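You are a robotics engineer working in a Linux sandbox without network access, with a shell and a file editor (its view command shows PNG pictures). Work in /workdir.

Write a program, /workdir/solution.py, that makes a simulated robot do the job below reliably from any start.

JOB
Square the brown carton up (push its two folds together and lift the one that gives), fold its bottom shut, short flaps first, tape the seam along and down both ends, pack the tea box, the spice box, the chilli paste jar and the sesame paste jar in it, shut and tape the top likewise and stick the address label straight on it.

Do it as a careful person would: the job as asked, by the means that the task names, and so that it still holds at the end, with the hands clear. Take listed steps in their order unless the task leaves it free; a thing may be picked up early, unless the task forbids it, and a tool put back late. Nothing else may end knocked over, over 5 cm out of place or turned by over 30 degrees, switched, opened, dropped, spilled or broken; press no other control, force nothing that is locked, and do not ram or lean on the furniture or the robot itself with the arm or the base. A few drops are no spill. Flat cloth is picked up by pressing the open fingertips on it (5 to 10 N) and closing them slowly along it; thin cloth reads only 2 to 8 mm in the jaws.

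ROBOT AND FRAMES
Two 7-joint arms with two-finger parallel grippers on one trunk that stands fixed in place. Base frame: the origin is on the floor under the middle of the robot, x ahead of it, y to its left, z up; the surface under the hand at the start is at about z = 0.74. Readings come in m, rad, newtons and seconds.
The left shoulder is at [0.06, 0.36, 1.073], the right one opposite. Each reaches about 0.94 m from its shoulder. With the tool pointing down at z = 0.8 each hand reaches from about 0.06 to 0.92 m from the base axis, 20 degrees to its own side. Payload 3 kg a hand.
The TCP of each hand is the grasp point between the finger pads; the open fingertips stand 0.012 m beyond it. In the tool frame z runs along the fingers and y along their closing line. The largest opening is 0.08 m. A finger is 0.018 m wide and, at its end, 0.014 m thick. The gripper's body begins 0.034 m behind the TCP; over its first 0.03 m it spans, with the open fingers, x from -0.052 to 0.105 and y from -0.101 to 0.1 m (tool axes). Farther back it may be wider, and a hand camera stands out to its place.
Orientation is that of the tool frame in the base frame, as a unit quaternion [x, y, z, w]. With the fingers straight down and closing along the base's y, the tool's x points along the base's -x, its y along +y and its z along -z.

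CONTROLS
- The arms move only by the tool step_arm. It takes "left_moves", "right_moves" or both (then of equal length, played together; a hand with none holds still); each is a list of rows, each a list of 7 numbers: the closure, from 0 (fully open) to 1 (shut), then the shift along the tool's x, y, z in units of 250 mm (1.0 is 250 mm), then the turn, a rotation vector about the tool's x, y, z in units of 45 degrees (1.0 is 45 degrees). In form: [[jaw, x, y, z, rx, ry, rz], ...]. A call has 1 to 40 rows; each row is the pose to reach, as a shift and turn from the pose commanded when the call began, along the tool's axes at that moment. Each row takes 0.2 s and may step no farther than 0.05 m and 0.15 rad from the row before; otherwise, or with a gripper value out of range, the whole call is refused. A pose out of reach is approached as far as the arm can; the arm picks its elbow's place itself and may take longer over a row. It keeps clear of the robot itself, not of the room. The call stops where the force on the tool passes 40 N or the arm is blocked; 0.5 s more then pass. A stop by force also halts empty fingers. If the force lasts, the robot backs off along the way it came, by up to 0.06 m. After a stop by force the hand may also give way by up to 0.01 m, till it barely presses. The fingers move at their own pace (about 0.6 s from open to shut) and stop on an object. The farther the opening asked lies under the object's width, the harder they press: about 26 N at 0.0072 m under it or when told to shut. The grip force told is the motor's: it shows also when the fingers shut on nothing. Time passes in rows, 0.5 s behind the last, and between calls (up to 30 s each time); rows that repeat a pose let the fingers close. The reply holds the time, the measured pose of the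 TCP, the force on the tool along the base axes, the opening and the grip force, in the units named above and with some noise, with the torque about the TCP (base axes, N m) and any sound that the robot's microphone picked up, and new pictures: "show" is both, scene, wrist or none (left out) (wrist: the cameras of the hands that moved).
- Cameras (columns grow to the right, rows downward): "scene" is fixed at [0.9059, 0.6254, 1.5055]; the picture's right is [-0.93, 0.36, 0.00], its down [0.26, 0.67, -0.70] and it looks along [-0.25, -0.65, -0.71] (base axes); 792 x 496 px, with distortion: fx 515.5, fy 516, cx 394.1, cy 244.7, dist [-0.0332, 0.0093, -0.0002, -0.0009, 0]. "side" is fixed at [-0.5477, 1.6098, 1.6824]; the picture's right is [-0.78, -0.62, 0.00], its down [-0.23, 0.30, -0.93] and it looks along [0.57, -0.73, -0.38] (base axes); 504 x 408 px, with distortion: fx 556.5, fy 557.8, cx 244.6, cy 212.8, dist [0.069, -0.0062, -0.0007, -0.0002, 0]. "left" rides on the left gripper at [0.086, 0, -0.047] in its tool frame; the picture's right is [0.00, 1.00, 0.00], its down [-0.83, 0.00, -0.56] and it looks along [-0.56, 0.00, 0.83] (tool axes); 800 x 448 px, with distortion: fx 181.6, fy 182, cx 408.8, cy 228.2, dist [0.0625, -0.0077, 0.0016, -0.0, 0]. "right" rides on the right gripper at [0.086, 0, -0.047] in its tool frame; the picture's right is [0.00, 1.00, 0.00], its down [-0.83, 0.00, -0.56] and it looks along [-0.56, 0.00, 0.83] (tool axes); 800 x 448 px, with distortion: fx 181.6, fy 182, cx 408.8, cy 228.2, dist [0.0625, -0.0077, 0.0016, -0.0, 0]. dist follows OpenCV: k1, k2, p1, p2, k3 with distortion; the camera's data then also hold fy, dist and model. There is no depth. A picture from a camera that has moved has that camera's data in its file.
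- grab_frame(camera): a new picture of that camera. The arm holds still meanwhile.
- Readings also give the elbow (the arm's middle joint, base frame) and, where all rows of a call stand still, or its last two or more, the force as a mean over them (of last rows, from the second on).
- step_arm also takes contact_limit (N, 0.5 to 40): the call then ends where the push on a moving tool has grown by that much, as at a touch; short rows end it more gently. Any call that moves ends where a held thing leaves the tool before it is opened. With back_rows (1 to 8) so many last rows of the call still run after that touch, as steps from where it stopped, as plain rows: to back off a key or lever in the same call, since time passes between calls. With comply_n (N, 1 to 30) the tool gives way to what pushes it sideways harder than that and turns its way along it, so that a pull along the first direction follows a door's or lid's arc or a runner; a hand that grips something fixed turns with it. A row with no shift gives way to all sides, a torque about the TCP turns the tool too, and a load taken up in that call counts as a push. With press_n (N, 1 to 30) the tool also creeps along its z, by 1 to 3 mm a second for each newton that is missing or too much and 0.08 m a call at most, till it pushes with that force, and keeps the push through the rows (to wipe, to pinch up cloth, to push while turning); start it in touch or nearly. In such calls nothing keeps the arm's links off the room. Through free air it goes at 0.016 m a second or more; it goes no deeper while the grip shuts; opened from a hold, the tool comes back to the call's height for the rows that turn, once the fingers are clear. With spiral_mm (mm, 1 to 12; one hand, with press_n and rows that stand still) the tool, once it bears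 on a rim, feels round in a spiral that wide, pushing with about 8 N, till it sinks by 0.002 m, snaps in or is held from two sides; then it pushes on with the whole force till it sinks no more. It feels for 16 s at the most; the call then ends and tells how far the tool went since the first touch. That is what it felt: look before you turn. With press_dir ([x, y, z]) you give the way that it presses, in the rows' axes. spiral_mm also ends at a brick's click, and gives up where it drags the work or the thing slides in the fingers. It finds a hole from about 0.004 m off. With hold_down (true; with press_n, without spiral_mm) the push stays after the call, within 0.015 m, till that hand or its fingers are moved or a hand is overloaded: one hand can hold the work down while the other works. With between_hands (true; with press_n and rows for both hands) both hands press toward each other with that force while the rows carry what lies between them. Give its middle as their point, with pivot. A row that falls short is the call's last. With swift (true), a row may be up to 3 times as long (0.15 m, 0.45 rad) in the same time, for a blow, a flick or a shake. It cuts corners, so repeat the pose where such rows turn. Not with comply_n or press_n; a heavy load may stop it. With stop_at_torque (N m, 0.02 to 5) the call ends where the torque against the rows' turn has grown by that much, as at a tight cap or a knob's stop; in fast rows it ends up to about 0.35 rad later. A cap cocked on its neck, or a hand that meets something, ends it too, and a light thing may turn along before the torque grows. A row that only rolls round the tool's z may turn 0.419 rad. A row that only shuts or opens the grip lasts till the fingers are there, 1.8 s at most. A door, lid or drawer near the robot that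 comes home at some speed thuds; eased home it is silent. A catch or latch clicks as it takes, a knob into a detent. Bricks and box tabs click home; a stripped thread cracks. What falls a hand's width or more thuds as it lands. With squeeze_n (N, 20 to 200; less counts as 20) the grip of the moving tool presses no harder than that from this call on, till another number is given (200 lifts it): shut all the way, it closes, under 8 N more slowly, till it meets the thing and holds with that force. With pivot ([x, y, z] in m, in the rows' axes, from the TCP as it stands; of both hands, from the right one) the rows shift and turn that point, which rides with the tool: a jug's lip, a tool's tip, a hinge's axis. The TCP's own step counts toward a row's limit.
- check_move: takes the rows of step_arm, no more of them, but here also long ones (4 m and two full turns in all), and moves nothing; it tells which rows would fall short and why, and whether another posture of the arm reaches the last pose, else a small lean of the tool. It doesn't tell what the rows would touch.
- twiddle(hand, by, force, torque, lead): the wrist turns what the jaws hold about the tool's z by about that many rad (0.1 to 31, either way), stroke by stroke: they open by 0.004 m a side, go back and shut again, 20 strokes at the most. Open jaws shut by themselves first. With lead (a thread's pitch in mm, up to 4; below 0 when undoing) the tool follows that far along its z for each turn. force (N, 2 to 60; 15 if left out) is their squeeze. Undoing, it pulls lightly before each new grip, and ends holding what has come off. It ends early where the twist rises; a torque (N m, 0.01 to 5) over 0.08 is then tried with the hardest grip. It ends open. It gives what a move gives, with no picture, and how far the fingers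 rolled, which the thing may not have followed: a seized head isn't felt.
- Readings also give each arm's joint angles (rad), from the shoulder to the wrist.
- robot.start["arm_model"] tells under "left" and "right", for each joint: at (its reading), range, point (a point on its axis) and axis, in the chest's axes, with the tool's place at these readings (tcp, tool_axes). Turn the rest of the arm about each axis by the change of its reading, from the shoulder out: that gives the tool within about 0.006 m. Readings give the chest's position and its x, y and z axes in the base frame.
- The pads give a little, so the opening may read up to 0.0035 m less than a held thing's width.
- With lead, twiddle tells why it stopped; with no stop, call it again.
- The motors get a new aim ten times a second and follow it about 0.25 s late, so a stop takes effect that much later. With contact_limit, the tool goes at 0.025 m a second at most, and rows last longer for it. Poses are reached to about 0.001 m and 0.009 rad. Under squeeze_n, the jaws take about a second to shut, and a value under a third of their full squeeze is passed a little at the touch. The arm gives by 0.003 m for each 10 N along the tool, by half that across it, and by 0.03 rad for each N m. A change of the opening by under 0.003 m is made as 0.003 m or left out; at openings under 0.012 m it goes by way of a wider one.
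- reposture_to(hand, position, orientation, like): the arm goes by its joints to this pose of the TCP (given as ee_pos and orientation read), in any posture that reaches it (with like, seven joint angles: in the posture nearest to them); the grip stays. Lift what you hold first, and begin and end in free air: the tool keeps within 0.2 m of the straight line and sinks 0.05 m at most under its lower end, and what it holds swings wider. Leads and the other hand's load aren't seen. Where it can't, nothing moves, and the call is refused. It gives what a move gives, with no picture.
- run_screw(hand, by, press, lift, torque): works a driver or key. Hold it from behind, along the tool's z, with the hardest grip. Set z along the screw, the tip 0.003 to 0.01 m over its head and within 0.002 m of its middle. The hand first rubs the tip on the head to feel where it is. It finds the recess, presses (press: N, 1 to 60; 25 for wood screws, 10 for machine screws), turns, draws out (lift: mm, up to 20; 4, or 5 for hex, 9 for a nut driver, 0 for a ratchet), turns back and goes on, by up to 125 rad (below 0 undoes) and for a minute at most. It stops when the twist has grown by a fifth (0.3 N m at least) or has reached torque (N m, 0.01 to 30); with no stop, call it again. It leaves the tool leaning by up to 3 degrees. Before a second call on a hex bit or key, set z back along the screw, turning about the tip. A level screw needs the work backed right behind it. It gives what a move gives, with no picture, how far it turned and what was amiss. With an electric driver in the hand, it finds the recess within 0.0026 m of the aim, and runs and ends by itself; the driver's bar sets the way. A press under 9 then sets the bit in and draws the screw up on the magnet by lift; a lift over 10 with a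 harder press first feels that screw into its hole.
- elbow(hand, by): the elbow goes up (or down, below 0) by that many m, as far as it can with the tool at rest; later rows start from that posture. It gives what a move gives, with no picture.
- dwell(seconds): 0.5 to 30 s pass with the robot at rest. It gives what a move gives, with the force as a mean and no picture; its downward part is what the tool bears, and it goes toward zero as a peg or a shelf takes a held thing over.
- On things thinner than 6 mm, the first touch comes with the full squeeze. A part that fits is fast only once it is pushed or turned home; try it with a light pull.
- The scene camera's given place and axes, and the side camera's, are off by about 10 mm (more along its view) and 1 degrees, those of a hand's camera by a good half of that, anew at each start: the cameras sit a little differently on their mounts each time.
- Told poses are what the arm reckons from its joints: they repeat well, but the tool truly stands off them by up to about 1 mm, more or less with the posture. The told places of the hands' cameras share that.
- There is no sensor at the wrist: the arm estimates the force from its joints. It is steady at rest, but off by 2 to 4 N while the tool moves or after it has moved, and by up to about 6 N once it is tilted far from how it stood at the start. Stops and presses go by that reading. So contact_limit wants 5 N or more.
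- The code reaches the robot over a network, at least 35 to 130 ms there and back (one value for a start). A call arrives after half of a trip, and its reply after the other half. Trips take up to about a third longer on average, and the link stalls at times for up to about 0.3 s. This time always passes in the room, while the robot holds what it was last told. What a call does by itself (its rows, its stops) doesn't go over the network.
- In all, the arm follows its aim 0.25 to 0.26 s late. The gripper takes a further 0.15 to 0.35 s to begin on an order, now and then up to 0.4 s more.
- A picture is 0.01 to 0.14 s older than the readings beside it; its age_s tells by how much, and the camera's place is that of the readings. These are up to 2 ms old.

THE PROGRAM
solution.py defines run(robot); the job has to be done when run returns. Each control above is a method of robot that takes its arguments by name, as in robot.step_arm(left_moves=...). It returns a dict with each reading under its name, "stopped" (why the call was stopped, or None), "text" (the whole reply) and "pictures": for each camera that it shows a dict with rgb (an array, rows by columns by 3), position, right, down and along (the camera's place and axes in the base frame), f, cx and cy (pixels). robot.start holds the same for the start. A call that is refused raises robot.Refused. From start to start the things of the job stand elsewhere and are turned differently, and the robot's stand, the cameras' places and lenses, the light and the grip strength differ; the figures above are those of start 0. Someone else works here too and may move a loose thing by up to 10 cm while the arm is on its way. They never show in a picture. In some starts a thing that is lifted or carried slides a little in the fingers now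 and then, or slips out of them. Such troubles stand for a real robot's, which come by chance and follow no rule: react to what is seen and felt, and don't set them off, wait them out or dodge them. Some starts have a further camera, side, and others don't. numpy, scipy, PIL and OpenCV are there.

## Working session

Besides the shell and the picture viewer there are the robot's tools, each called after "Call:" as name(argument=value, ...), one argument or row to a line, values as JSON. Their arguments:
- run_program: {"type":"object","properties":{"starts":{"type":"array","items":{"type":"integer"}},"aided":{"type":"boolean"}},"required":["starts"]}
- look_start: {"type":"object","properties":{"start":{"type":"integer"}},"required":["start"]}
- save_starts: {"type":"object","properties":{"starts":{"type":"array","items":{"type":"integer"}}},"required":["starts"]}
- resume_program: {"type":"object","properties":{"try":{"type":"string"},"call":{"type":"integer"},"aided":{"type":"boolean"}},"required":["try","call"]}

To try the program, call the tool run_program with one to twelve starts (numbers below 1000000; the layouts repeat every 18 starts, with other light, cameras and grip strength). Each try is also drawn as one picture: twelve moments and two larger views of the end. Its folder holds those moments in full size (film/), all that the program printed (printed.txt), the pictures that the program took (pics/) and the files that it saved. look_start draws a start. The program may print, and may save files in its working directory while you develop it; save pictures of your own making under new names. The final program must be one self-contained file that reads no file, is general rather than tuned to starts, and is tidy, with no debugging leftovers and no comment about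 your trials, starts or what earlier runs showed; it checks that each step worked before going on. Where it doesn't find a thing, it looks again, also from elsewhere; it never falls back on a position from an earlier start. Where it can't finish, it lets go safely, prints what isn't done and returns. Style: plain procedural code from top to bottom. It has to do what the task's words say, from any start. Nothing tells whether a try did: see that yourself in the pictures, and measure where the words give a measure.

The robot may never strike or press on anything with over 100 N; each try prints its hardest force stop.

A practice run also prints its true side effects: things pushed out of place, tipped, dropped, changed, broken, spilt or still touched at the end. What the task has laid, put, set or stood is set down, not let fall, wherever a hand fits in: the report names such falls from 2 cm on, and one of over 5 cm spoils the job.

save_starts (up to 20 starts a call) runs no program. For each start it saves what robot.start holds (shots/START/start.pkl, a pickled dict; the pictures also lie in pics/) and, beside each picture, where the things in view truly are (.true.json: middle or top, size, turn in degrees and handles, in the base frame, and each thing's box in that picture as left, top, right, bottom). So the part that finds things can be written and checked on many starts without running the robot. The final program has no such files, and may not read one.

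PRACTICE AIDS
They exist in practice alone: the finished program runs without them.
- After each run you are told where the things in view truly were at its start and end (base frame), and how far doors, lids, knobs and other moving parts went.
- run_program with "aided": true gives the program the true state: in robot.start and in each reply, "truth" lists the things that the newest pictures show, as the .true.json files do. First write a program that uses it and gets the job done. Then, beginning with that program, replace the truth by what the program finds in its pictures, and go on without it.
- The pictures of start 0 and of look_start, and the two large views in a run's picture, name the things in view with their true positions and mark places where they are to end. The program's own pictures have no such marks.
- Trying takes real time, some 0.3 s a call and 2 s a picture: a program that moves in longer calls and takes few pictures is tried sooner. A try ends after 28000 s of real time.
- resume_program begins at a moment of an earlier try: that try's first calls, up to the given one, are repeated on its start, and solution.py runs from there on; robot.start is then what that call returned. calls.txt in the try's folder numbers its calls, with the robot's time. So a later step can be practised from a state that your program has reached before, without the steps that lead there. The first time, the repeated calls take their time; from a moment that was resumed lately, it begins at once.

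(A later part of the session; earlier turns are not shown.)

```bash
cd /workdir && cat src/c_see.py src/d_things.py
```

```text
# ---------------------------------------------------------------- finding things

# Ranges of log(red / green), log(green / blue) and brightness, all relative to the grey table top.
# Overexposed pixels count as brightness 8.
COLOURS = {
    'brown': ((0.13, 0.33), (0.19, 0.50), (0.25, 9)),
    'green': ((-2, -0.17), (0.07, 2), (0, 9)),
    'yellow': ((0.08, 0.39), (0.58, 3), (0.4, 9)),
    'gold': ((-0.08, 0.19), (0.20, 0.80), (0.6, 9)),
    'brass': ((0.05, 0.27), (0.50, 0.95), (0.4, 9)),
    'amber': ((0.22, 0.42), (0.45, 3), (0.85, 9)),
    'glare': ((-0.15, 0.2), (-0.15, 0.8), (7, 9)),
    'red': ((0.45, 3), (-0.3, 0.4), (0.2, 9)),
    'orange': ((0.29, 0.56), (0.42, 1.2), (0.2, 9)),
    'reddish': ((0.22, 3), (-0.3, 3), (0.2, 9)),
    'yellowish': ((-0.08, 3), (0.19, 3), (0.2, 9)),
    'black': ((-0.2, 0.25), (-0.3, 0.3), (-1, 0.6)),
    'dark': ((-0.25, 0.05), (-0.3, 0.08), (-1, 0.95)),
    'white': ((-0.07, 0.09), (-0.06, 0.13), (1.15, 9)),
    'steel': ((-2, 0.16), (-2, 0.25), (0.3, 9)),
    'grey': ((-0.23, 0.09), (-0.15, 0.14), (0.45, 9)),
}


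def balance(views):
    """Takes each camera's colour cast and brightness from the grey table ahead of the robot."""
    state['grey'] = {}
    for hand in HANDS:
        pixels = np.vstack([view['rgb'][draw(view, [block((0.55, -0.4, TABLE), (0.75, 0.2, TABLE))]) & view['clear']]
                            for view in views if view['hand'] == hand]) + 1.0
        pixels = pixels[np.ptp(pixels, axis=1) < 0.3 * pixels.max(1)]
        state['grey'][hand] = np.median(pixels / pixels[:, 1:2], 0) * np.median(pixels[:, 1])


def likeness(view, colours):
    """For each pixel, from 0 to 1, how well it fits any of the named colours."""
    if colours not in view:
        image = cv2.GaussianBlur(np.float32(view['rgb'] / state['grey'][view['hand']]), (0, 0), 0.7) + 0.04
        brightness = np.where(view['rgb'][..., 1] > 228, 8, image.max(2))
        values = np.log(image[..., 0] / image[..., 1]), np.log(image[..., 1] / image[..., 2]), brightness
        view[colours] = np.max([np.min([np.clip(0.5 + np.minimum(value - low, high - value) / soft, 0, 1)
                                        for value, (low, high), soft in zip(values, COLOURS[name], (0.06, 0.1, 0.3))], 0)
                                for name in colours.split()], 0)
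    return view[colours]


def agreement(views, colours, points):
    """The mean likeness of a grid of points over the views that see them."""
    total = sum(sample(view, likeness(view, colours) * view['clear'], points) for view in views)
    return (total + 0.03) / (sum(sample(view, view['clear'], points) for view in views) + 0.1)


def level_grid(xs, ys, height):
    return np.stack([*np.meshgrid(xs, ys, indexing='ij'), np.full((len(xs), len(ys)), height)], -1)


def placed(points, pose):
    """Points of a thing that stands on the table at pose (x, y, yaw)."""
    return np.asarray(points) @ rot(Z, pose[2]).T + vec(pose[0], pose[1], TABLE)


def best_of(candidates):
    return max(candidates, key=lambda candidate: candidate[1])


def candidates(views, probes, around, reach, yaws, step=0.004):
    """Yields the poses within reach at which every probe (colours, points of the thing) shows its colours.

    Each comes with its score, the best first.
    """
    margin = int(max(np.linalg.norm(points[:, :2], axis=1).max() for _, points in probes) / step) + 2
    xs, ys = (around[i] + step * np.arange(-int(reach / step) - margin, int(reach / step) + margin + 1) for i in (0, 1))
    layers = {(colours, height): agreement(views, colours, level_grid(xs, ys, TABLE + height))
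              for colours, points in probes for height in set(points[:, 2].round(3))}
    size, scores = len(xs) - 2 * margin, []
    for yaw in yaws:
        score = 1
        for colours, points in probes:
            cells = np.rint(points @ rot(Z, yaw).T / step).astype(int) + margin
            score = score * sum(layers[colours, height][i:i + size, j:j + size]
                                for (i, j, _), height in zip(cells, points[:, 2].round(3))) / len(points)
        scores.append(cv2.GaussianBlur(score, (0, 0), 1) ** (1 / len(probes)))
    scores = np.array(scores)
    for _ in range(4):
        k, i, j = np.unravel_index(scores.argmax(), scores.shape)
        yield vec(xs[i + margin], ys[j + margin], yaws[k]), scores[k, i, j]
        scores[:, max(0, i - 8):i + 9, max(0, j - 8):j + 9] = 0


def search(*arguments):
    return next(candidates(*arguments))


def find_outline(view, solids, colours, span):
    """Follows the solids' outline and looks up to span pixels across it for the edge at which the colours end.

    Returns the edge points as rows (two corner numbers, share between them, normal, pixel) and how many were tried.
    """
    corners, spots, first = project(view, np.vstack(solids)), [], 0
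    for solid in solids:
        hull = first + cv2.convexHull(np.float32(corners[first:first + len(solid)]), returnPoints=False)[:, 0]
        for i, j in zip(hull, np.roll(hull, -1)):
            length = np.linalg.norm(corners[j] - corners[i])
            if 0.7 < length < 1500:
                count = int(length / 4) + 1
                spots += [(i, j, (k + 0.5) / count, *((corners[j] - corners[i])[::-1] * [1, -1] / length)) for k in range(count)]
        first += len(solid)
    if not spots:
        return np.zeros((0, 7)), 0
    spots = np.array(spots)
    middle = corners[spots[:, 0].astype(int)] * (1 - spots[:, 2:3]) + corners[spots[:, 1].astype(int)] * spots[:, 2:3]
    offsets = np.arange(-span - 4, span + 4.1, 0.5)
    line = np.float32(np.clip(middle[:, None] + offsets[:, None] * spots[:, None, 3:5], -9, 9999))
    covered, clear, like, rgb = (cv2.remap(np.float32(image), line[..., 0], line[..., 1], cv2.INTER_LINEAR)
                                 for image in (draw(view, solids), view['clear'], likeness(view, colours), view['rgb']))
    tried = (covered[:, (offsets >= 2.5) & (offsets <= 4)].max(1) < 0.5) & (clear[:, abs(offsets) < 5].min(1) > 0.9)
    ends = cv2.filter2D(like, -1, np.array([[1] * 6 + [0] * 5 + [-1] * 6]) / 6)
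    slope = np.linalg.norm(cv2.filter2D(rgb, -1, np.array([[1, 2, 2, 0, -2, -2, -1]]) / 5), axis=2)
    peak = (slope >= np.roll(slope, 1, 1)) & (slope > np.roll(slope, -1, 1)) & (abs(offsets) <= span) & (ends > 0.35)
    score = peak * ends * np.sqrt(slope) / (1 + (offsets / span) ** 2)
    found = np.flatnonzero(tried & (score.max(1) > 0))
    best = score[found].argmax(1)
    before, at, after = (slope[found, best + k] for k in (-1, 0, 1))
    shift = offsets[best] + 0.25 * (before - after) / (before - 2 * at + after - 1e-9)
    return np.column_stack([spots[found], middle[found] + shift[:, None] * spots[found, 3:5]]), tried.sum()


def fit(views, shape, colours, guess, spread, spans=(10, 6, 3, 3)):
    """Adjusts the values given to shape() till its outline lies on the edges seen.

    Returns the values and the share of the outline that the pictures confirm.
    """
    guess, spread, change, share = vec(*guess), vec(*spread), np.zeros(len(guess)), 0
    for span in spans:
        edges = [find_outline(view, shape(guess + change * spread), colours, span) for view in views]

        def misses(trial):
            points, gaps = np.vstack(shape(guess + trial * spread)), []
            for view, (edge, _) in zip(views, edges):
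                a, b = project(view, points)[edge[:, :2].T.astype(int)]
                gaps.append(((a + (b - a) * edge[:, 2:3] - edge[:, 5:]) * edge[:, 3:5]).sum(1))
            gaps = np.concatenate(gaps) * 3 / span
            return np.concatenate([trial, np.sign(gaps) * np.sqrt(np.log1p(gaps ** 2)) * span / 3])

        result = least_squares(misses, change, max_nfev=15)
        change = result.x
        share = (abs(result.fun[len(guess):]) < 1.27).sum() / max(20, sum(tried for _, tried in edges))
    return guess + change * spread, share


# Goods: length, width (across which they are gripped), height, and the colours of body, top and outline.
GOODS = {
    'tea box': (0.070, 0.048, 0.075, 'green', 'green', 'green'),
    'spice box': (0.062, 0.040, 0.070, 'yellowish', 'yellow', 'yellowish'),
    'chilli paste jar': (0.054, 0.054, 0.074, 'red', 'gold glare', 'reddish yellowish glare'),
    'sesame paste jar': (0.052, 0.052, 0.066, 'black', 'gold glare', 'black yellowish glare'),
}
FLOOR = 0.008


def good_solid(name):
    length, width, height = GOODS[name][:3]
    if length == width:
        return drum(0, 0, width / 2, 0, height)
    return block((-length / 2, -width / 2, 0), (length / 2, width / 2, height))


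def find_good(views, name, around, reach):
    """Pose of one of the goods, its length along the yaw, or None."""
    length, width, height, body, top, outline = GOODS[name]
    solid = good_solid(name)
    probes = [(top, np.vstack([solid[1::2] * [scale, scale, 1] for scale in (0.6, 0.9)])), (body, solid[1::2] * [0.7, 0.7, 0.25]),
              ('grey', drum(0, 0, 0.055, height, height)[::4])]
    for pose, score in candidates(views, probes, around, reach, [0] if length == width else range(0, 180, 10), 0.003):
        pose, share = fit(views, lambda values: [placed(solid, values)], outline, pose, (0.02, 0.02, 20),
                          (8, 5, 3, 3) if len(views) > 1 else (12, 12, 8, 5, 3, 3))
        state['note'] = score, share
        if score > 0.4 and share > 0.5:
            return pose
    return None


def find_packed(views, name, around, reach):
    """Pose of a good that stands upright in the carton, by its top, or None."""
    colours = GOODS[name][4].replace('gold', 'brass').replace('yellow', 'amber')
    top = good_solid(name)[1::2] + Z * FLOOR
    probes = [(colours, np.vstack([top * [scale, scale, 1] for scale in (0.4, 0.85)]))]
    for pose, score in candidates(views, probes, around, reach, range(0, 180, 10), 0.003):
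        pose, share = fit(views, lambda values: [placed(top, values)], colours, pose, (0.01, 0.01, 10), (8, 5, 3, 3))
        state['note'] = score, share
        if score > 0.6 and share > 0.5 and all(np.linalg.norm((pose - state['places'][other])[:2]) > 0.03 for other in state['packed']):
            return pose
    return None


def find_flat(views, around, reach):
    """Pose of the flat carton's middle; at yaw 0 its bottom flaps point at the robot."""
    inside = level_grid(np.linspace(-0.118, 0.118, 6), np.linspace(-0.173, 0.173, 8), 0.01).reshape(-1, 3)
    pose, score = search(views, [('brown', inside)], around, reach, range(-90, 90, 3))
    writing = level_grid(np.linspace(-0.02, 0.03, 20), np.linspace(-0.13, -0.02, 40), 0.0125)
    redness = [1 - agreement(views, 'brown', placed(writing, pose + [0, 0, turn])).mean() for turn in (0, 180)]
    pose[2] = wrap(pose[2] + 180 * np.argmax(redness))
    sheets = [block((-0.126, -0.03, 0), (0.126, 0.18, 0.0033)), block((-0.122, -0.18, 0.003), (0.122, -0.03, 0.006)),
              block((-0.122, 0.03, 0.007), (0.122, 0.18, 0.009)), block((-0.126, -0.18, 0.009), (0.126, 0.03, 0.0125))]
    pose, share = fit(views, lambda values: [placed(sheet, values) for sheet in sheets], 'brown', pose, (0.02, 0.02, 10))
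    state['note'] = score, share, *redness
    return pose if score > 0.6 and share > 0.4 else None


# The tape gun's handle and roll, as it lies on its side.
GUN = [np.vstack([block((-0.151, -0.028, 0.016), (-0.03, -0.006, 0.042)), block((-0.151, -0.025, 0.013), (-0.03, -0.009, 0.045))]),
       drum(0.037, 0.0095, 0.0538, 0.004, 0.054)]


def on_gun(points, pose):
    """Points of the gun that lies at pose (x, y, yaw, side); side is -1 where it has fallen on its other side."""
    return placed(np.multiply(points, (1, pose[3], 1)), pose)


def find_gun(views, around, reach):
    """Pose of the tape gun lying on either side, its roller toward the yaw."""
    handle = level_grid(np.linspace(-0.145, -0.045, 8), [-0.022, -0.012], 0.035).reshape(-1, 3)
    roll, hub = (drum(0.037, 0.01, radius, 0.052, 0.052) for radius in (0.047, 0.025))
    fits = []
    for side, probes in ((1, [('red', handle), ('orange', roll), ('red', hub)]),
                         (-1, [('red', handle), ('orange brown', roll[roll[:, 1] > 0.03]), ('steel', hub[hub[:, 1] < 0.01])])):
        pose, score = search(views, [(colours, points * [1, side, 1]) for colours, points in probes], around, reach, range(-180, 180, 3))
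        fits.append((vec(*pose, side), score))
    pose, score = best_of(fits)
    pose[:3], share = fit(views, lambda values: [on_gun(part, (*values, pose[3])) for part in GUN], 'reddish yellowish', pose[:3], (0.02, 0.02, 10))
    state['note'] = fits[0][1], fits[1][1], share
    return pose if score > 0.62 and share > 0.35 else None


LABEL = block((-0.057, -0.038, 0), (0.057, 0.038, 0))[::2]


def find_label(views, around, reach):
    """Pose of the label on its feeder, which it overhangs toward the robot."""
    probes = [('white', level_grid(np.linspace(-0.052, 0.052, 7), [-0.034, 0.034], 0.075).reshape(-1, 3)),
              ('dark', level_grid(np.linspace(-0.02, 0.075, 5), [-0.05, 0.05], 0.07).reshape(-1, 3))]
    fits = []
    for first in range(-90, 90, 36):
        pose, score = search(views, probes, around, reach, range(first, first + 36, 6), 0.003)
        pose, share = fit(views, lambda values: [placed(LABEL + Z * 0.075, values)], 'white', pose, (0.02, 0.02, 15), (8, 6, 4, 3))
        fits.append((pose, score * share))
    pose, quality = best_of(fits)
    state['note'] = [entry[1] for entry in fits]
    return pose if quality > 0.4 else None


def find_table_edge(views, y):
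    """The x at which the table begins, near this y."""
    xs = np.arange(0.2, 0.75, 0.004)
    share = agreement(views, 'grey', level_grid(xs, y + np.arange(-0.3, 0.3, 0.004), TABLE)).mean(1)
    rise = np.convolve(share, [1] * 4 + [0.0] + [-1] * 4, 'same') + np.convolve(share, [0.3] * 12 + [0] + [-0.3] * 12, 'same')
    return xs[12 + rise[12:-12].argmax()]


def find_tube(views, around):
    """Pose of the wall that the opened carton lies on, and the angle to which its short walls are raised."""
    def shape(values):
        lower, upper = vec(0, 0, 0.0017), vec(0, -0.152 * cos(values[3]), 0.0017 + 0.152 * sin(values[3]))
        long, short = block((-0.126, -0.105, -0.0017), (0.126, 0.105, 0.0017)), block((-0.122, -0.108, 0), (0.122, 0.108, 0))
        return [placed(part, values) for part in (long + lower, long + upper, np.vstack([short + lower, short + upper]))]

    fits = []
    for raised in (85, 60, 35, 8):
        corners = np.vstack(shape((0, 0, 0, raised))[:2])[::2] - Z * TABLE
        pose, _ = search(views, [('brown', 0.9 * corners + 0.1 * corners.mean(0))], around, 0.12, around[2] + np.arange(-30, 31, 5))
        fits.append(fit(views, shape, 'brown', (*pose, raised), (0.03, 0.03, 10, 20), (14, 10, 6, 3, 3)))
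        if fits[-1][1] > 0.8:
            break
    values, share = best_of(fits)
    state['note'] = (share,)
    return values if share > 0.5 else None


# Half the carton's length and width, from its middle to the middle of a wall.
LONG, SHORT = 0.1065, 0.0765
FLAPS = {'left': Y, 'right': -Y, 'far': X, 'near': -X}


def hinge(flap):
    """Distance of an upper flap's hinge from the standing carton's axis, and its height over the table."""
    long_flap = state['carton']['lengthwise'] == (flap in HANDS)
    return (SHORT if long_flap else LONG), state['carton']['middle'] + (0.051 if long_flap else 0.047)


def carton_panels(values):
    """The standing carton's solids for (x, y, yaw, skew, sway of the flaps it stands on, four upper flap angles)."""
    middle, half = state['carton']['middle'], vec(hinge('far')[0], hinge('left')[0]) + 0.0015
    solids = [block((*-half, middle - 0.05), (*half, middle + 0.048))]
    for (flap, outward), angle in zip(FLAPS.items(), values[5:]):
        distance, height = hinge(flap)
        panels = [(height, Z * cos(angle) - outward * sin(angle))]
        if middle > 0.1:
            panels.append((2 * middle - height, unit(abs(outward) * sin(values[4]) * (distance == SHORT) - Z)))
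        for level, along in panels:
            across, width = np.cross(outward, Z), LONG + SHORT - distance - 0.003
            solids.append(outward * distance + Z * level + block((0, -width, -0.0017), (0.075, width, 0.0017))
                          @ [along, across, np.cross(along, across)])
    return [placed(solid + np.outer(solid[:, 1], X) * sin(values[3]), values) for solid in solids]


def find_carton(views, moved):
    """Updates what is known of the standing carton and returns it, or None if it doesn't look as expected.

    The flaps named in moved are looked for at any angle, the others near where they were.
    """
    carton = state['carton']
    spread = 0.02, 0.02, 8, 3, 3, *(15 if flap in moved else 3 for flap in FLAPS)

    def refined(guess):
        return fit(views, carton_panels, 'brown orange', guess, spread, (12, 8, 5, 3, 3))

    def support(guess):
        panels = carton_panels(guess)
        return sum(len(find_outline(view, panels, 'brown orange', 3)[0])
                   - (1 - likeness(view, 'brown orange')[draw(view, panels) & view['clear']]).sum() / 40 for view in views)

    shape = 0, 0, *(carton['flaps'][flap] for flap in FLAPS)
    values, share = refined((*carton['pose'], *shape))
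    if share < 0.8:
        corners = np.vstack([0.85 * solid + 0.15 * solid.mean(0) for solid in carton_panels((0, 0, 0, *shape))])
        corners[:, 2] = (corners[:, 2] - TABLE).round(2)
        pose, _ = search(views, [('brown orange', corners)], carton['pose'], 0.18, carton['pose'][2] + np.arange(-75, 76, 5))
        other, other_share = refined((*pose, *shape))
        if other_share > share + 0.1:
            values, share = other, other_share
    for index in (5 + list(FLAPS).index(flap) for flap in moved):
        trials = [np.where(np.arange(9) == index, angle, values) for angle in range(-60, 85, 8)]
        trial, points = best_of([(trial, support(trial)) for trial in trials])
        if points > support(values) + 20:
            values, share = refined(trial)
    state['note'] = (share, values[4] / 100)
    if share < 0.6:
        return None
    carton.update(pose=values[:3], skew=values[3], flaps=dict(zip(FLAPS, values[5:])))
    return carton
```

```bash
cd /workdir && cat src/e_steps.py
```

```text
# ---------------------------------------------------------------- looking round

def fingertips_on(point, normal, axes, jaw=1, gap=0):
    """The pose at which the fingertips stand gap off a surface with that outward normal."""
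    gap += (0.054 - 0.04 * jaw) * abs(normal @ axes[:, 1]) + 0.0087 * abs(normal @ axes[:, 0])
    return point + gap * normal - 0.0123 * axes[:, 2], axes, jaw


def leaning(hand, yaw, lean):
    """Axes of a hand that reaches in from its own side with the fingers side by side and the camera outside."""
    return rot(Z, yaw) @ rot(X, -SIDE[hand] * lean) @ down(-90 * SIDE[hand])


def look_from_sides(around, height):
    views = look(**{hand: (vec(around[0] - 0.02, around[1] + 0.15 * SIDE[hand], height), leaning(hand, 0, 12), 0)
                    for hand in HANDS})
    for hand in HANDS:
        relax(hand)
    return views


def look_for(name, find, around, height):
    """Looks at a place from both sides till find() answers, higher up each time."""
    for rise in (0, 0.05, 0.1):
        found = find(look_from_sides(around[:2] - vec(rise, 0), height + rise))
        if found is not None:
            return found
    raise RuntimeError(f'the {name} is not to be seen as it should be')


def survey():
    """Calibrates the cameras, finds all things, and picks the places to work at and to keep the goods."""
    move_both(lambda hand: at_height(aim(hand), max(1.04, aim(hand)[0][2])))
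    views = []
    for rise in (0, 0.07):
        for x, y, z, lean, yaw in ((0.52, 0.23, 1.1, 0, 0), (0.66, 0.16, 1.04, 0, 85), (0.66, 0.19, 1.08, 0, 170),
                                   (0.6, 0.23, 1.04, 20, 90), (0.66, 0.22, 1.04, 0, 0)):
            views += look(**{hand: (vec(x - rise, side * y, z + rise), rot(X, -side * lean) @ down(-side * yaw), 0)
                             for hand, side in SIDE.items()})
        matches = match_features(views[-10:])
        calibrate(views[-10:], matches)
        balance(views)
        points = calibrate(views[-10:], matches, find_flat(views[-10:], (0.62, -0.05), 0.35))
        for view in views:
            update_view(view)
        places = {name: find_good(views, name, (0.65, 0.1), 0.45) for name in GOODS}
        places.update({'carton': find_flat(views, (0.62, -0.05), 0.35), 'tape gun': find_gun(views, (0.65, -0.25), 0.45),
                       'label': find_label(views, (0.75, -0.25), 0.45)})
        missing = [name for name, pose in places.items() if pose is None]
        if not missing:
            break
    else:
        raise RuntimeError('not found: ' + ', '.join(missing))
    y = max(0.03, placed(np.vstack(GUN), places['tape gun'])[:, 1].max() + 0.4, places['label'][1] + 0.4)
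    state['edge'] = find_table_edge(views, y)
    state['wall'] = min(-0.52, hand_points(gun_grasp(places['tape gun']))[:, 1].min() - 0.004)
    x = max(0.56, state['edge'] + 0.137)
    nearer = np.clip(0.6, x - 0.04, x + 0.02)
    state['spots'] = dict(crosswise=vec(x, y, 0), lengthwise=vec(x, y, -10),
                          taping=vec(nearer, max(0.03, y - 0.15), 70 * (0.575 - nearer)))
    state['spots']['gun'] = vec(min(nearer + 0.03, places['label'][0] - 0.26), state['spots']['taping'][1] - 0.21, 0, 1)
    front = max(0.48, find_table_edge(views, y + 0.6) + 0.075)
    state['bays'] = [vec(front + dx, y + dy) for dy in (0.645, 0.54) for dx in (0.1, 0)]
    board = points[(abs(points - [0.95, 0, TABLE + 0.17]) < [0.35, 0.3, 0.08]).all(1)]
    state['board'] = np.median(board[:, 0] - 0.36 * (board[:, 2] - TABLE)) if len(board) > 20 else np.inf
    state['places'], state['gun start'] = places, places['tape gun']


# ---------------------------------------------------------------- handling the goods

def jaw_for(width):
    return max(0.0, 1 - width / 0.08)


def hand_points(pose):
    """Points on the outside of the hand at this pose."""
    position, axes, jaw = pose
    half = 0.04 * (1 - jaw)
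    points = [(x, side * (half + y), z) for side in (1, -1) for x in (-0.009, 0.009)
              for y, z in ((0, 0.012), (0.014, 0.012), (0, -0.015), (0.02, -0.015))]
    points += [(x, y, z) for x in (-0.03, 0.03) for y in np.linspace(-0.1, 0.1, 9) for z in (-0.04, -0.11)]
    points += [(x, y, z) for y in (-0.02, 0.02) for x, z in ((-0.053, -0.045), (0.095, -0.05), (0.115, -0.07))]
    return position + np.array(points) @ axes.T


def off_board(points):
    """How far the points are from the leaflet's board, which leans back."""
    return state['board'] + 0.36 * (points[:, 2] - TABLE) - points[:, 0] - 0.01


def clearance(name, grasp):
    """How far the hand stays from the other goods and from the leaflet's board at this grasp."""
    points = hand_points(grasp)
    gaps = [off_board(points)]
    for other in GOODS.keys() - {name}:
        pose, size = state['places'][other], vec(*GOODS[other][:3]) / 2
        local = abs((points - placed(Z * size[2], pose)) @ rot(Z, pose[2]))
        if size[0] == size[1]:
            local[:, 0], local[:, 1] = np.hypot(local[:, 0], local[:, 1]), 0
        gaps.append((local - size).max(1))
    return np.min(gaps)


def choose_grasp(name, depth, across_only):
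    """The left hand's best grasp, and the good's yaw relative to the hand's."""
    length, width, height = GOODS[name][:3]
    pose, options = state['places'][name], []
    position = placed(Z * (height - depth), pose)
    for turn in range(0, 360, 10 if length == width else 180 if across_only else 90):
        span = length if turn % 180 == 90 else width
        for tilt in (0, 10, -10, 18, -18, 25, -25, 32, -32):
            grasp = position, down(pose[2] + turn) @ rot(Y, tilt), jaw_for(span + 0.018)
            if stretch('left', position + Z * 0.1, grasp[1]) > 0.702 or abs(twist('left', *grasp[:2])) > 145:
                continue
            travel = np.degrees(Rotation.from_matrix(aim('left')[1].T @ grasp[1]).magnitude())
            cost = abs(tilt) + travel / 12 + 600 * (span - width) - 6000 * min(0.012, clearance(name, grasp))
            options.append((cost, grasp, turn))
    if not options:
        raise RuntimeError(f'the {name} is out of reach')
    return min(options, key=lambda option: option[0])[1:]


def seek(hand, name, find):
    """Finds a thing that isn't where it was, looking from farther off and from several sides."""
    around = state['places'][name]
    beyond = np.linalg.norm(around[:2] - [0.06, 0.36 * SIDE[hand]]) - 0.7
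    for back, yaw in ((0.05, 0), (0.12, -60), (0.12, 50)):
        spot = vec(*around[:2], 1.08) - rot(Z, bearing(hand, around)) @ X * max(back, beyond)
        pose = find(look(**{hand: (spot, down(yaw * SIDE[hand]), 0)}), around)
        if pose is not None:
            state['places'][name] = pose
            return
    raise RuntimeError(f'the {name} is not to be found')


def carry(path, **options):
    """Moves the left hand with what it holds. Tells whether that is still in the fingers."""
    width = opening('left')
    return not try_move(left=path, **options) and opening('left') > width - 0.008


def lift_good(grasp, span):
    """Grips what is span wide at this grasp and lifts it. Tells whether that worked."""
    move(left=route('left', at_height(grasp, max(TABLE + 0.11, grasp[0][2] + 0.05))))
    if not try_move(left=grasp, speed=0.06):
        try_move(left=shifted(grasp, 0, 1), hold=3, squeeze_n=20)
    if abs(opening('left') - span) < 0.007 and carry(shifted(grasp, Z * 0.1, 1), speed=0.1):
        return True
    move(left=[(None, None, grasp[2])] * 4 + [at_height(grasp, TABLE + 0.17)])
    return False


def pick_good(name, depth, across_only):
    """Takes a good with the left hand, once a close look shows it at rest. Returns the grasp and the good's turn in it."""
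    for _ in range(8):
        grasp, _ = choose_grasp(name, depth, across_only)
        around = state['places'][name]
        move(left=route('left', at_height(shifted(grasp, 0, 0), max(aim('left')[0][2] - 0.05, TABLE + 0.15))))
        pose = find_good(look(left=at_height(aim('left'), TABLE + 0.125)), name, around, 0.05)
        if pose is None:
            seek('left', name, lambda views, place: find_good(views, name, place, 0.3))
            continue
        state['places'][name] = pose
        grasp, turn = choose_grasp(name, depth, across_only)
        if np.linalg.norm((pose - around)[:2]) < 0.01 and lift_good(grasp, GOODS[name][0 if turn % 180 == 90 else 1]):
            return grasp, turn
    raise RuntimeError(f'the {name} does not stay in the fingers')


def set_down(pose):
    """Lowers the held good till it stands, lets go and lifts the hand away."""
    if carry(shifted(pose, Z * 0.015), speed=0.08):
        try_move(left=pose, speed=0.025, contact_limit=7)
    jaw = jaw_for(opening('left') + 0.009)
    move(left=[(None, None, jaw)] * 3 + [shifted(pose, Z * 0.11, jaw)], speed=0.15)


def clear_goods():
    """Stands the goods aside, out of the way of the arms."""
    waiting = state.setdefault('waiting', list(GOODS))
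    for _ in range(10):
        name = max(waiting, key=lambda name: clearance(name, choose_grasp(name, 0.016, False)[0]))
        bay = state['bays'][-len(waiting)]
        grasp, turn = pick_good(name, 0.016, False)
        yaw = state['places'][name][2] + turn
        wide = turn % 180 == 90 and 'box' in name
        goal = min((0, 180) if wide else (-90, 90), key=lambda angle: abs(wrap(angle - yaw)) + 90 * (angle > 0))
        pose = vec(*bay, grasp[0][2]), rot(Z, goal - yaw) @ grasp[1], 1
        if carry(route('left', shifted(pose, Z * 0.1))):
            set_down(pose)
            state['places'][name] = vec(*bay, 90)
            waiting.remove(name)
        else:
            state['places'][name] = vec(*aim('left')[0][:2], 0)
            seek('left', name, lambda views, around: find_good(views, name, around, 0.3))
        if not waiting:
            return
    raise RuntimeError('the goods could not be stood aside')


# ---------------------------------------------------------------- opening the carton

def look_at_flat():
    around = state['places']['carton']
    state['places']['carton'] = look_for('flat carton', lambda views: find_flat(views, around, 0.15), around, TABLE + 0.26)
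    return state['places']['carton']


def slide_flat():
    """Slides the flat carton to the working place under the fingertips of both hands."""
    goal = state['spots']['crosswise'] - Y * 0.075
    for _ in range(6):
        pose = look_at_flat()
        if np.linalg.norm((pose - goal)[:2]) < 0.015 and abs(pose[2]) < 5:
            return pose
        turn = np.clip(pose[2], -90, 90)
        start = np.clip(pose[2], -45, 45)

        def touch(hand, share, height):
            yaw = start - turn * share
            return fingertips_on(placed((0, 0.11 * SIDE[hand], height), (*(pose + (goal - pose) * share)[:2], yaw)),
                                 Z, leaning(hand, yaw, 3), 0.5)

        move_both(lambda hand: touch(hand, 0, 0.035))
        move_both(lambda hand: touch(hand, 0, 0.006), speed=0.04)
        move_both(lambda hand: [touch(hand, share, 0.006) for share in np.linspace(0, 1, 12)] + [touch(hand, 1, 0.006), touch(hand, 1, 0.04)],
                  speed=0.12, turn=0.5)
    raise RuntimeError('the flat carton does not follow the fingers')


def look_at_tube():
    around = state['tube']
    tube = state['tube'] = look_for('opened carton', lambda views: find_tube(views, around), around, TABLE + 0.3)
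    state['places']['carton'] = vec(*placed(Y * -0.075, tube)[:2], tube[2])


def push_folds(peak):
    """Pushes the two folds together, lifts the right one over to the peak angle, and lets it spring back square."""
    tube = state['tube']

    def edge_at(hand, y, z, lean):
        axes = leaning(hand, tube[2], lean)
        return placed((0, y, z), tube) - axes @ vec(-0.0087, 0, 0.0123), axes, 0

    def push(hand, angle, slack=0):
        if hand == 'left':
            y = np.interp(angle, (12, 40, 83, 90, 105, 120, 136, 150), (0.098, 0.102, 0.107, 0.116, 0.137, 0.165, 0.25, 0.28))
            return edge_at(hand, y + slack, np.interp(angle, (30, 90), (0.003, 0.012)), np.interp(angle, (30, 80), (8, 30)))
        radius = slack + np.interp(angle, (12, 40, 90, 120), (0.143, 0.145, 0.146, 0.148))
        return edge_at(hand, -0.105 - radius * cos(angle), 0.0035 + radius * sin(angle),
                       np.interp(angle, (0, 40, 90, 136), (22, 28, 25, 10)))

    start = tube[3]
    move_both(lambda hand: [at_height(push(hand, start, 0.02), aim(hand)[0][2] - 0.05), shifted(push(hand, start, 0.02), Z * 0.03)])
    move_both(lambda hand: push(hand, start, 0.017), speed=0.05)
    move_both(lambda hand: push(hand, start), speed=0.02)
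    move_both(lambda hand: [push(hand, angle) for angle in np.linspace(start, peak, 34)], speed=0.1, hold=6)
    move(right=[push('right', angle, 0.012) for angle in np.linspace(peak - 6, 66, 10)], speed=0.1)
    move_both(lambda hand: at_height(aim(hand), TABLE + 0.22))


def square_up():
    peak = 136
    for _ in range(5):
        if 'tube' not in state or state['tube'][3] < 10:
            flat = slide_flat()
            state['tube'] = vec(*placed(Y * 0.075, flat)[:2], flat[2], 2)
        if state['tube'][3] > 73:
            return
        push_folds(peak)
        look_at_tube()
        peak += 5 * (state['tube'][3] > 55)
    raise RuntimeError('the carton does not stay square')


def between_hands(hand, middle, yaw, roll, half, jaw, droop=0):
    """A level hand's pose with its fingertips flat on a wall, half off the middle; roll turns it about the line of push."""
    outward = rot(Z, yaw) @ Y * SIDE[hand]
    axes = rot(Z, yaw) @ rot(Y, roll) @ rot(X, -90 * SIDE[hand]) @ down() @ rot(Y, -droop * sin(roll))
    return fingertips_on(middle + outward * half, outward, axes, jaw)


def turn_hands_down():
    for hand in HANDS:
        reposture(hand, (aim(hand)[0] + vec(0, 0.05 * SIDE[hand], 0.03), leaning(hand, 0, 12), 0))


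def stand_up():
    """Takes the lying carton between the hands and stands it bottom up."""
    if 'carton' in state:
        return
    square_up()
    tube = state['tube']
    start, end = placed((0, -0.106 * cos(tube[3]), 0.108), tube), placed((0.03, 0, 0.127), state['spots']['crosswise'])

    def grip(hand, middle, share, half=0.105):
        return between_hands(hand, middle, tube[2] * (1 - share), 90 * share, half, 0.45, 5)

    move_both(lambda hand: grip(hand, start + Z * 0.14, 0, 0.15))
    move_both(lambda hand: grip(hand, start, 0, 0.135), speed=0.12)
    move_both(lambda hand: grip(hand, start, 0), speed=0.04, hold=2)
    move_both(lambda hand: [grip(hand, start + Z * 0.085, 0), grip(hand, end + Z * 0.05, 1)], speed=0.1, turn=0.5)
    move_both(lambda hand: grip(hand, end, 1), speed=0.05)
    move_both(lambda hand: [grip(hand, end, 1, 0.112), grip(hand, end, 1, 0.14), grip(hand, end + Z * 0.18, 1, 0.15)], speed=0.15)
    turn_hands_down()
    state['carton'] = dict(pose=state['spots']['crosswise'], lengthwise=False, middle=0.126, flaps=dict.fromkeys(FLAPS, 0))
    look_at_carton()
```

```bash
cd /workdir && cat src/f_flaps.py; cat dev/devtail.py; cat ed.py sm.sh
```

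```text
# ---------------------------------------------------------------- flaps

def look_at_carton(moved=()):
    carton = state['carton']
    for _ in range(2):
        around = carton['pose']
        look_for('carton', lambda views: find_carton(views, moved), around, TABLE + carton['middle'] + 0.25)
        if np.linalg.norm((carton['pose'] - around)[:2]) < 0.04:
            break
    return carton


def check_flaps(flaps, expected, tolerance):
    state['carton']['flaps'].update(dict.fromkeys(flaps, expected))
    angles = look_at_carton(flaps)['flaps']
    for flap in flaps:
        if abs(angles[flap] - expected) > tolerance:
            raise RuntimeError(f'the {flap} flap stands at {angles[flap]:.0f} degrees')


def stands_at(spot):
    miss = state['carton']['pose'] - state['spots'][spot]
    return np.linalg.norm(miss[:2]) < 0.015 and abs(miss[2]) < 4


def on_carton(x, y, z):
    """A point given from the middle of the standing carton's shut upper face."""
    return placed((x, y, state['carton']['middle'] + 0.0527 + z), state['carton']['pose'])


def on_flap(flap, angle, radius, axes, jaw=1, gap=0, inside=False):
    """The pose at which the fingertips touch a flap that is bent inward by angle."""
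    distance, height = hinge(flap)
    outward = rot(Z, state['carton']['pose'][2]) @ FLAPS[flap]
    point = placed(Z * height, state['carton']['pose']) + outward * (distance - radius * sin(angle)) + Z * radius * cos(angle)
    return fingertips_on(point, (outward * cos(angle) + Z * sin(angle)) * (-1 if inside else 1), axes, jaw, gap + 0.0017)


def lift_hands():
    move_both(lambda hand: at_height(aim(hand), max(aim(hand)[0][2], on_carton(0, 0, 0.11)[2])))


def fold_short_flaps():
    """Folds both upright short flaps in at once, past flat, so that they stay more than half shut."""
    carton = state['carton']

    def push(hand, angle, gap=0, beyond=0):
        axes = rot(Z, carton['pose'][2]) @ rot(X, -SIDE[hand] * np.interp(angle, (90, 125), (42, 32))) @ down()
        return on_flap(hand, angle, beyond + np.interp(angle, (60, 135), (0.05, 0.032)), axes, gap=gap)

    start = min(carton['flaps'][hand] for hand in HANDS)
    move_both(lambda hand: push(hand, min(start, 10), 0.03, 0.05))
    move_both(lambda hand: [push(hand, start, 0.02)] + [push(hand, angle) for angle in np.linspace(start, 118, 12)], speed=0.07, hold=8)
    move_both(lambda hand: [push(hand, angle, 0.003) for angle in np.linspace(118, 35, 7)], speed=0.1)
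    lift_hands()
    check_flaps(HANDS, 62, 22)


def spread_flaps():
    """Bends the left and right flaps out to make room for the hand. Bent farther, they would not stay shut later."""
    carton = state['carton']

    def push(hand, angle, gap=0, radius=0.06):
        return on_flap(hand, angle, radius, leaning(hand, carton['pose'][2], 12), gap=gap, inside=True)

    start = max(carton['flaps'][hand] for hand in HANDS)
    move_both(lambda hand: push(hand, start, 0.015, 0.1))
    move_both(lambda hand: [push(hand, start, 0.015)] + [push(hand, angle) for angle in np.linspace(start, -103, 12)], speed=0.08, hold=5)
    move_both(lambda hand: [push(hand, angle, 0.003) for angle in np.linspace(-103, -35, 7)], speed=0.1)
    lift_hands()
    check_flaps(HANDS, -54, 15)


def gather_flaps(flaps, peak):
    """Sweeps two facing flaps, which are spread, up and inward to the peak angle."""
    carton = state['carton']
    yaw = carton['pose'][2] - 90 * ('far' in flaps)

    def push(hand, angle, gap=0, beyond=0):
        flap = flaps[HANDS.index(hand)]
        lean = np.interp(angle, (-60, 60), (-18, 12) if flap == 'far' else (15, 30))
        return on_flap(flap, angle, beyond + np.interp(angle, (20, 100), (0.06, 0.043)), leaning(hand, yaw, lean), gap=gap)

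    start = min(0, *(carton['flaps'][flap] for flap in flaps)) - 16
    move_both(lambda hand: route(hand, at_height(push(hand, start, 0, 0.025), on_carton(0, 0, 0.12)[2])))
    move_both(lambda hand: [push(hand, start, 0, 0.025)] + [push(hand, angle) for angle in np.linspace(start, peak, 18)], speed=0.06, hold=8)
    move_both(lambda hand: [push(hand, angle, 0.003) for angle in np.linspace(peak, peak / 2 - 25, 6)], speed=0.1)
    lift_hands()
    check_flaps(flaps, 0.72 * peak - 16, 20)


def turn_carton(spot):
    """Gives the empty carton a quarter turn on the table by one of its upright long flaps."""
    carton = state['carton']
    lengthwise = spot != 'crosswise'
    flap, way = ('right', 1) if lengthwise else ('near', -1)
    if carton['lengthwise'] != lengthwise:
        order = ['far', 'left', 'near', 'right']
        carton.update(pose=carton['pose'] - Z * 90 * way, lengthwise=lengthwise,
                      flaps={order[(index + way) % 4]: carton['flaps'][name] for index, name in enumerate(order)})
    start, goal = carton['pose'], state['spots'][spot]
    (distance, height), angle = hinge(flap), carton['flaps'][flap]
    point = FLAPS[flap] * (distance - 0.055 * sin(angle)) + Z * (height + 0.055 * cos(angle))
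    axes = rot(np.cross(FLAPS[flap], Z), angle) @ down(135 + 45 * way)

    def pinch(share, rise, jaw):
        pose = start + (goal - start) * share
        return placed(point + Z * rise, pose), rot(Z, pose[2]) @ axes, jaw

    move(left=shifted(aim('left'), Y * 0.13), right=pinch(0, 0.06, 0.5))
    move(right=pinch(0, 0, 0.5), speed=0.1)
    move(right=pinch(0, 0, 1), hold=4, squeeze_n=200)
    if opening('right') < 0.0015:
        raise RuntimeError('the fingers missed the flap')
    move(right=[pinch(share, 0.001, 1) for share in np.linspace(0, 1, 20)])
    carton['pose'] = goal
    move(right=[pinch(1, 0, 0.5)] * 4 + [pinch(1, 0.06, 0.5)], speed=0.15)
    look_at_carton()
    push_carton(spot)


def push_carton(spot):
    """Slides the carton back to its place between the hands if it has strayed."""
    carton, goal = state['carton'], state['spots'][spot]

    def grip(hand, share, gap, rise=0, roll=90):
        pose = carton['pose'] + (goal - carton['pose']) * share
        return between_hands(hand, placed(Z * (carton['middle'] + 0.015 + rise), pose), pose[2], roll, hinge(hand)[0] + gap, 0.2, 6)

    for _ in range(3):
        if stands_at(spot):
            return
        move_both(lambda hand: [grip(hand, 0, 0.06, 0.2, 0), grip(hand, 0, 0.05, 0.13)])
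        move_both(lambda hand: [grip(hand, 0, 0.025), grip(hand, 0, 0.008)], speed=0.08)
        move_both(lambda hand: [grip(hand, share, -0.001) for share in (0, *np.linspace(0, 1, 8), 1)], speed=0.04, turn=0.3)
        move_both(lambda hand: [grip(hand, 1, 0.006), grip(hand, 1, 0.03), grip(hand, 1, 0.05, 0.2)], speed=0.15)
        turn_hands_down()
        carton['pose'] = goal
        look_at_carton()
    raise RuntimeError('the carton does not stay in its place')


def fold_long_flaps():
    """Holds both short flaps flat with the left hand and folds the long flaps over them, the right one first.

    A long flap is started by its top edge, pressing down, as a push from the side would slide the carton away.
    """
    carton = state['carton']
    yaw = carton['pose'][2]

    def push(hand, angle, gap=0, beyond=0):
        lean = np.interp(angle, (5, 45), (35, 55))
        radius = beyond + np.interp(angle, (min(10, carton['flaps'][hand]), 14, 35, 90), (0.075, 0.072, 0.07, 0.045))
        return on_flap(hand, angle, radius, leaning(hand, yaw, lean), jaw=0, gap=gap - 0.0087 * max(0, cos(angle + lean)))

    def sweep(hand):
        return [push(hand, angle) for angle in np.linspace(carton['flaps'][hand], 95, 18)]

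    def ready(hand, beyond=0):
        return push(hand, carton['flaps'][hand], 0.025, beyond)

    press = fingertips_on(on_carton(0.033 * sin(carton['skew']), 0.033, -0.007), Z, leaning('left', yaw, 3), 0)
    move(left=shifted(press, Z * 0.1), right=ready('right', 0.04))
    move(left=press, right=ready('right'), speed=0.06)
    move(right=sweep('right'), speed=0.05, hold=2)
    move(left=[shifted(press, Z * 0.11), shifted(press, Z * 0.11 + Y * 0.05), ready('left', 0.04), ready('left')], speed=0.12)
    move(left=sweep('left'), speed=0.05, hold=10)
    move_both(lambda hand: [on_flap(hand, angle, 0.045, leaning(hand, yaw, 55), 0, 0.003) for angle in range(80, 20, -10)], speed=0.1)
    lift_hands()
    carton['flaps'].update(far=85, near=85)
    check_flaps(HANDS, 50, 20)


def turn_over():
    """Takes the carton between the hands by its long walls and turns it end over end onto its taped bottom."""
    carton, goal = state['carton'], state['spots']['lengthwise']
    start, end = placed(Z * 0.118, carton['pose']), placed(Z * 0.0625, goal)

    def grip(hand, middle, share, half=0.0745):
        yaw = carton['pose'][2] + (goal[2] - carton['pose'][2]) * share
        return between_hands(hand, middle, yaw, 180 * share - 90, half, 0.2, 6)

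    move_both(lambda hand: grip(hand, start + Z * 0.12, 0, 0.11))
    move_both(lambda hand: grip(hand, start, 0, 0.095), speed=0.08)
    move_both(lambda hand: grip(hand, start, 0), speed=0.03, hold=2)
    move_both(lambda hand: [grip(hand, start + Z * 0.06, 0), grip(hand, start + Z * 0.06, 0.5), grip(hand, end + Z * 0.08, 1)], speed=0.1, turn=0.6)
    move_both(lambda hand: grip(hand, end, 1), speed=0.05)
    move_both(lambda hand: [grip(hand, end, 1, 0.082), grip(hand, end, 1, 0.1), grip(hand, end + Z * 0.2, 1, 0.12)], speed=0.15)
    turn_hands_down()
    carton.update(pose=goal, middle=0.0527)
    check_flaps(FLAPS, 0, 30)


# Where the goods stand in the carton: a box and a jar on each short flap of its bottom.
SLOTS = {'chilli paste jar': (0.042, -0.036), 'sesame paste jar': (-0.042, -0.036),
         'tea box': (-0.041, 0.033), 'spice box': (0.041, 0.033)}


def pack_good(name):
    """Stands one good in its slot, and takes it anew if it is then seen elsewhere."""
    carton, (x, y), (_, width, height) = state['carton'], SLOTS[name], GOODS[name][:3]
    level = max(0.063, height - 0.012)

    def in_slot(rise=0):
        return placed((x + y * sin(carton['skew']), y, FLOOR + level + rise), carton['pose']), rot(Z, carton['pose'][2] - 90) @ axes, 1

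    seen = None
    for _ in range(5):
        if seen is None:
            grasp, turn = pick_good(name, height - level, True)
            axes, held = rot(Z, -state['places'][name][2] - turn) @ grasp[1], True
        else:
            yaw = carton['pose'][2] - 90
            yaw += wrap(seen[2] - yaw, 180) * ('box' in name)
            axes, held = down(), lift_good((placed(Z * (FLOOR + level + 0.003), seen), down(yaw), jaw_for(width + 0.012)), width)
        if held and carry([at_height(aim('left'), in_slot(0.17)[0][2]), *route('left', in_slot(0.17))]):
            find_carton(look(left=aim('left'), right=aim('right')), ())
            carry(in_slot(0.15))
            set_down(in_slot())
        state['places'][name] = vec(*aim('left')[0][:2], 0)
        views = look(left=(on_carton(0, -0.02, 0.11), down(carton['pose'][2] - 90), 0))
        look_at_carton()
        seen = find_packed(views, name, carton['pose'], 0.085)
        if seen is None:
            seek('left', name, lambda views, around: find_good(views, name, around, 0.3))
        elif np.linalg.norm(seen[:2] - in_slot()[0][:2]) < 0.012:
            state['places'][name] = seen
            state['packed'].add(name)
            return
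    raise RuntimeError(f'the {name} does not stand in the carton')


def pack_goods():
    for name in SLOTS:
        if name not in state['packed']:
            pack_good(name)


# ======== development harness
import pickle, traceback, io, contextlib, base64
np.set_printoptions(precision=3, suppress=True, linewidth=200)
DEV = {'n': 0, 'T': {}, 'R': {}}
def mm(v): return ','.join('%.0f' % (1000 * x) for x in v)
def truth_line(r):
    T = {t['name']: t for t in r.get('truth') or []}
    DEV['T'].update(T); out = []
    if 'brown carton' in T: t = T['brown carton']; out.append(f"C{mm(t['centre'])} y{t['yaw']:.0f} t{t['tilt']}")
    if 'address label' in T and DEV.get('label'): t = T['address label']; return ' '.join(out) + f" L{mm(t['centre'])} y{t['yaw']} t{t['tilt']} z{mm(t['foot_top_z'])}"
    if 'brown carton inside' in T: out.append('I' + mm(T['brown carton inside']['top']))
    a = {''.join(w[0] for w in n.split()[2:]): t['now'] for n, t in T.items() if 'now' in t}
    w = a.get('lw', a.get('rw', 180 - a.get('bw', np.nan)))
    return ' '.join(out) + ' w%.0f' % w + ''.join(f' {e}:' + '/'.join('%.0f' % a[k + e + 'f'] if k + e + 'f' in a else '.' for k in 'fblr') for e in 'bt') if a else ' '.join(out)
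class Spy:
    def __init__(self, robot): self.robot = robot; self.start = robot.start; self.Refused = robot.Refused
    def __getattr__(self, name):
        def call(**kw):
            if DEV.get('scene') and name == 'step_arm' and 'show' not in kw: kw['show'] = 'scene'
            r = getattr(self.robot, name)(**kw); DEV['n'] += 1
            if r.get('pictures'): DEV['R'][DEV['n']] = ({**r, 'pictures': {c: {k: v for k, v in p.items() if k != 'rgb'} for c, p in r['pictures'].items()}}, pickle.dumps({k: v for k, v in state.items() if k not in ('robot', 'reply', 'views')}))
            hs = [h for h in HANDS if h + '_moves' in kw or kw.get('hand') == h or np.linalg.norm(r[h + '_wrist_force']) > 7]
            extra = [l for l in r['text'].split('\n') if l and not l.startswith(('t:', 'left_', 'right_', 'chest', 'left joints', 'right joints', 'stops so'))]
            def one(h):
                e = vec(*r[h + '_ee_pos']) - aim(h)[0]
                return f"{h[0]}:{mm(r[h + '_ee_pos'])}" + (f" e{mm(e)}" if abs(e).max() > .0015 else '') + f" F{mm(vec(*r[h + '_wrist_force']) / 1000)} w{r[h + '_width'] * 1000:.0f}" + (' q' + ','.join('%.1f' % q for q in r[h + '_joint angles']) + ' el' + mm(r[h + '_elbow']) if r[h + '_elbow'][1] < -.41 or abs(r[h + '_joint angles'][4]) > 2.4 or abs(r[h + '_joint angles'][6] + .785) > 2.6 or DEV.get('q') else '')
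            if not DEV.get('label') and 'held' in state and .018 < r['right_width'] < .035 and 'right' in hs:
                p, R = vec(*r['right_ee_pos']), Rotation.from_quat(r['right_orientation']).as_matrix()
                extra.append('rol' + mm((p + R @ (state['held'][0] + state['held'][1] @ ROLLER) - on_carton(0, 0, 0)) @ rot(Z, state['carton']['pose'][2])) + ' T%.2f a%.1f' % (r['right_torque'][1], Rotation.from_matrix(R @ aim('right')[1].T).as_rotvec(degrees=True)[1]))
            print(f"[{DEV['n']}]", '' if name == 'step_arm' else name, *map(one, hs), DEV.pop('s', ''), '!!' + '; '.join(extra)[:150] if extra else '', '|' + truth_line(r) if kw.get('show') and r.get('truth') else '')
            return r
        return call
real_interpolate = interpolate
def interpolate(*a):
    rows = real_interpolate(*a)
    DEV['s'] = ' '.join(f"S{h[0]}{1000 * s:.0f}" for h in rows if (s := max(stretch(h, *r[:2]) for r in rows[h])) > .703)
    return rows
def spy_on(fname, key=None):
    f = globals()[fname]
    def g(views, *a):
        res = f(views, *a); c = state.get('carton')
        if fname == 'find_carton': txt = f"{res is not None} {mm(c['pose'][:2])} y{c['pose'][2]:.1f} sk{c.get('skew', 0):.1f} " + '/'.join('%.0f' % c['flaps'][k] for k in FLAPS)
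        else: txt = 'None' if res is None else mm(res[:2]) + ' ' + ' '.join('%.1f' % x for x in res[2:])
        t = DEV['T'].get(key or a[0])
        print('  *', fname[5:], a[0] if not key else '', txt, '(' + ' '.join('%.0f' % (100 * x) for x in state.get('note', ())) + ')', f"true {mm(t.get('centre', t.get('top')))} y{t['yaw']:.0f} t{t.get('tilt', '')}" if t else '', truth_line(state['reply']).split(' w')[-1] if fname in ('find_carton', 'find_tube') else '')
        return res
    globals()[fname] = g
for _f, _k in (('find_good', None), ('find_packed', None), ('find_flat', 'brown carton'), ('find_tube', 'brown carton'), ('find_carton', 'brown carton inside'), ('find_gun', 'red tape gun'), ('find_label', 'address label')): spy_on(_f, _k)
real_run, real_begin = run, begin
def run(robot):
    buf = io.StringIO(); marks = {}
    def mark(i): marks.setdefault(i, pickle.dumps({**{k: v for k, v in state.items() if k not in ('robot', 'reply', 'views')}, 'calls': DEV['n']}))
    def dev_begin(robot):
        real_begin(robot)
        if SAVED:
            s = pickle.loads(base64.b64decode(SAVED)); DEV['n'] = s.pop('calls'); state.update(s)
    def wrapped(i, name, step):
        def go():
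            mark(i); print(f"=== {i} {name} t={state['reply']['t']}"); DEV['scene'] = i in SCENE; DEV['label'] = 'label' in name
            try: step()
            except Exception:
                print('failed', ' < '.join(f'{f.name}:{f.lineno}' for f in traceback.extract_tb(__import__('sys').exc_info()[2])[::-1][:4]), traceback.format_exc().strip().split('\n')[-1][:100]); raise
            mark(i + 1)
        return go
    globals()['begin'] = dev_begin
    STEPS[:] = [(name, wrapped(i, name, step)) for i, (name, step) in enumerate(STEPS)][FIRST:LAST + 1]
    with contextlib.redirect_stdout(buf):
        try: real_run(Spy(robot))
        except Exception: print('crashed', traceback.format_exc().strip().split('\n')[-1])
    open('log.txt', 'w').write(buf.getvalue()); pickle.dump(marks, open('marks.pkl', 'wb')); pickle.dump(DEV['R'], open('replies.pkl', 'wb'))
import re
def setfn(name, text, p='src/e_steps.py'):
    p = '/workdir/' + p; s = open(p).read()
    m = re.search(r'^def ' + name + r'\(.*?(?=\n\n\n|\Z)', s, re.S | re.M); assert m, name
    open(p, 'w').write(s[:m.start()] + text.strip('\n') + (s[m.end():] or '\n'))
def rep(a, b, p='src/e_steps.py'):
    p = '/workdir/' + p; s = open(p).read(); assert s.count(a) == 1, (s.count(a), a)
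    open(p, 'w').write(s.replace(a, b))
#!/bin/bash
# sm.sh RUN : troubles of every start of a run
for d in $(ls -d /workdir/runs/$1* | sort -V); do echo "## $(basename $d)"; awk '/^=== /{s=$2} /stopped|thud|leant|out of reach|left the|crack|^[a-zA-Z]|None|False| S[lr]7[1-9]/{ if ($0 !~ /changed by as much|^Trying/) print s": "$0}' $d/log.txt | sed 's/  */ /g; s/ |C.*//; s/ q-\?[0-9][^ ]* el[^ ]*//g; s/Not done.*//; /tape [0-9]/s/ \([0-9]\)[0-9]*/\1/g' | cut -c1-${2:-170} | head -${3:-14}; done
```

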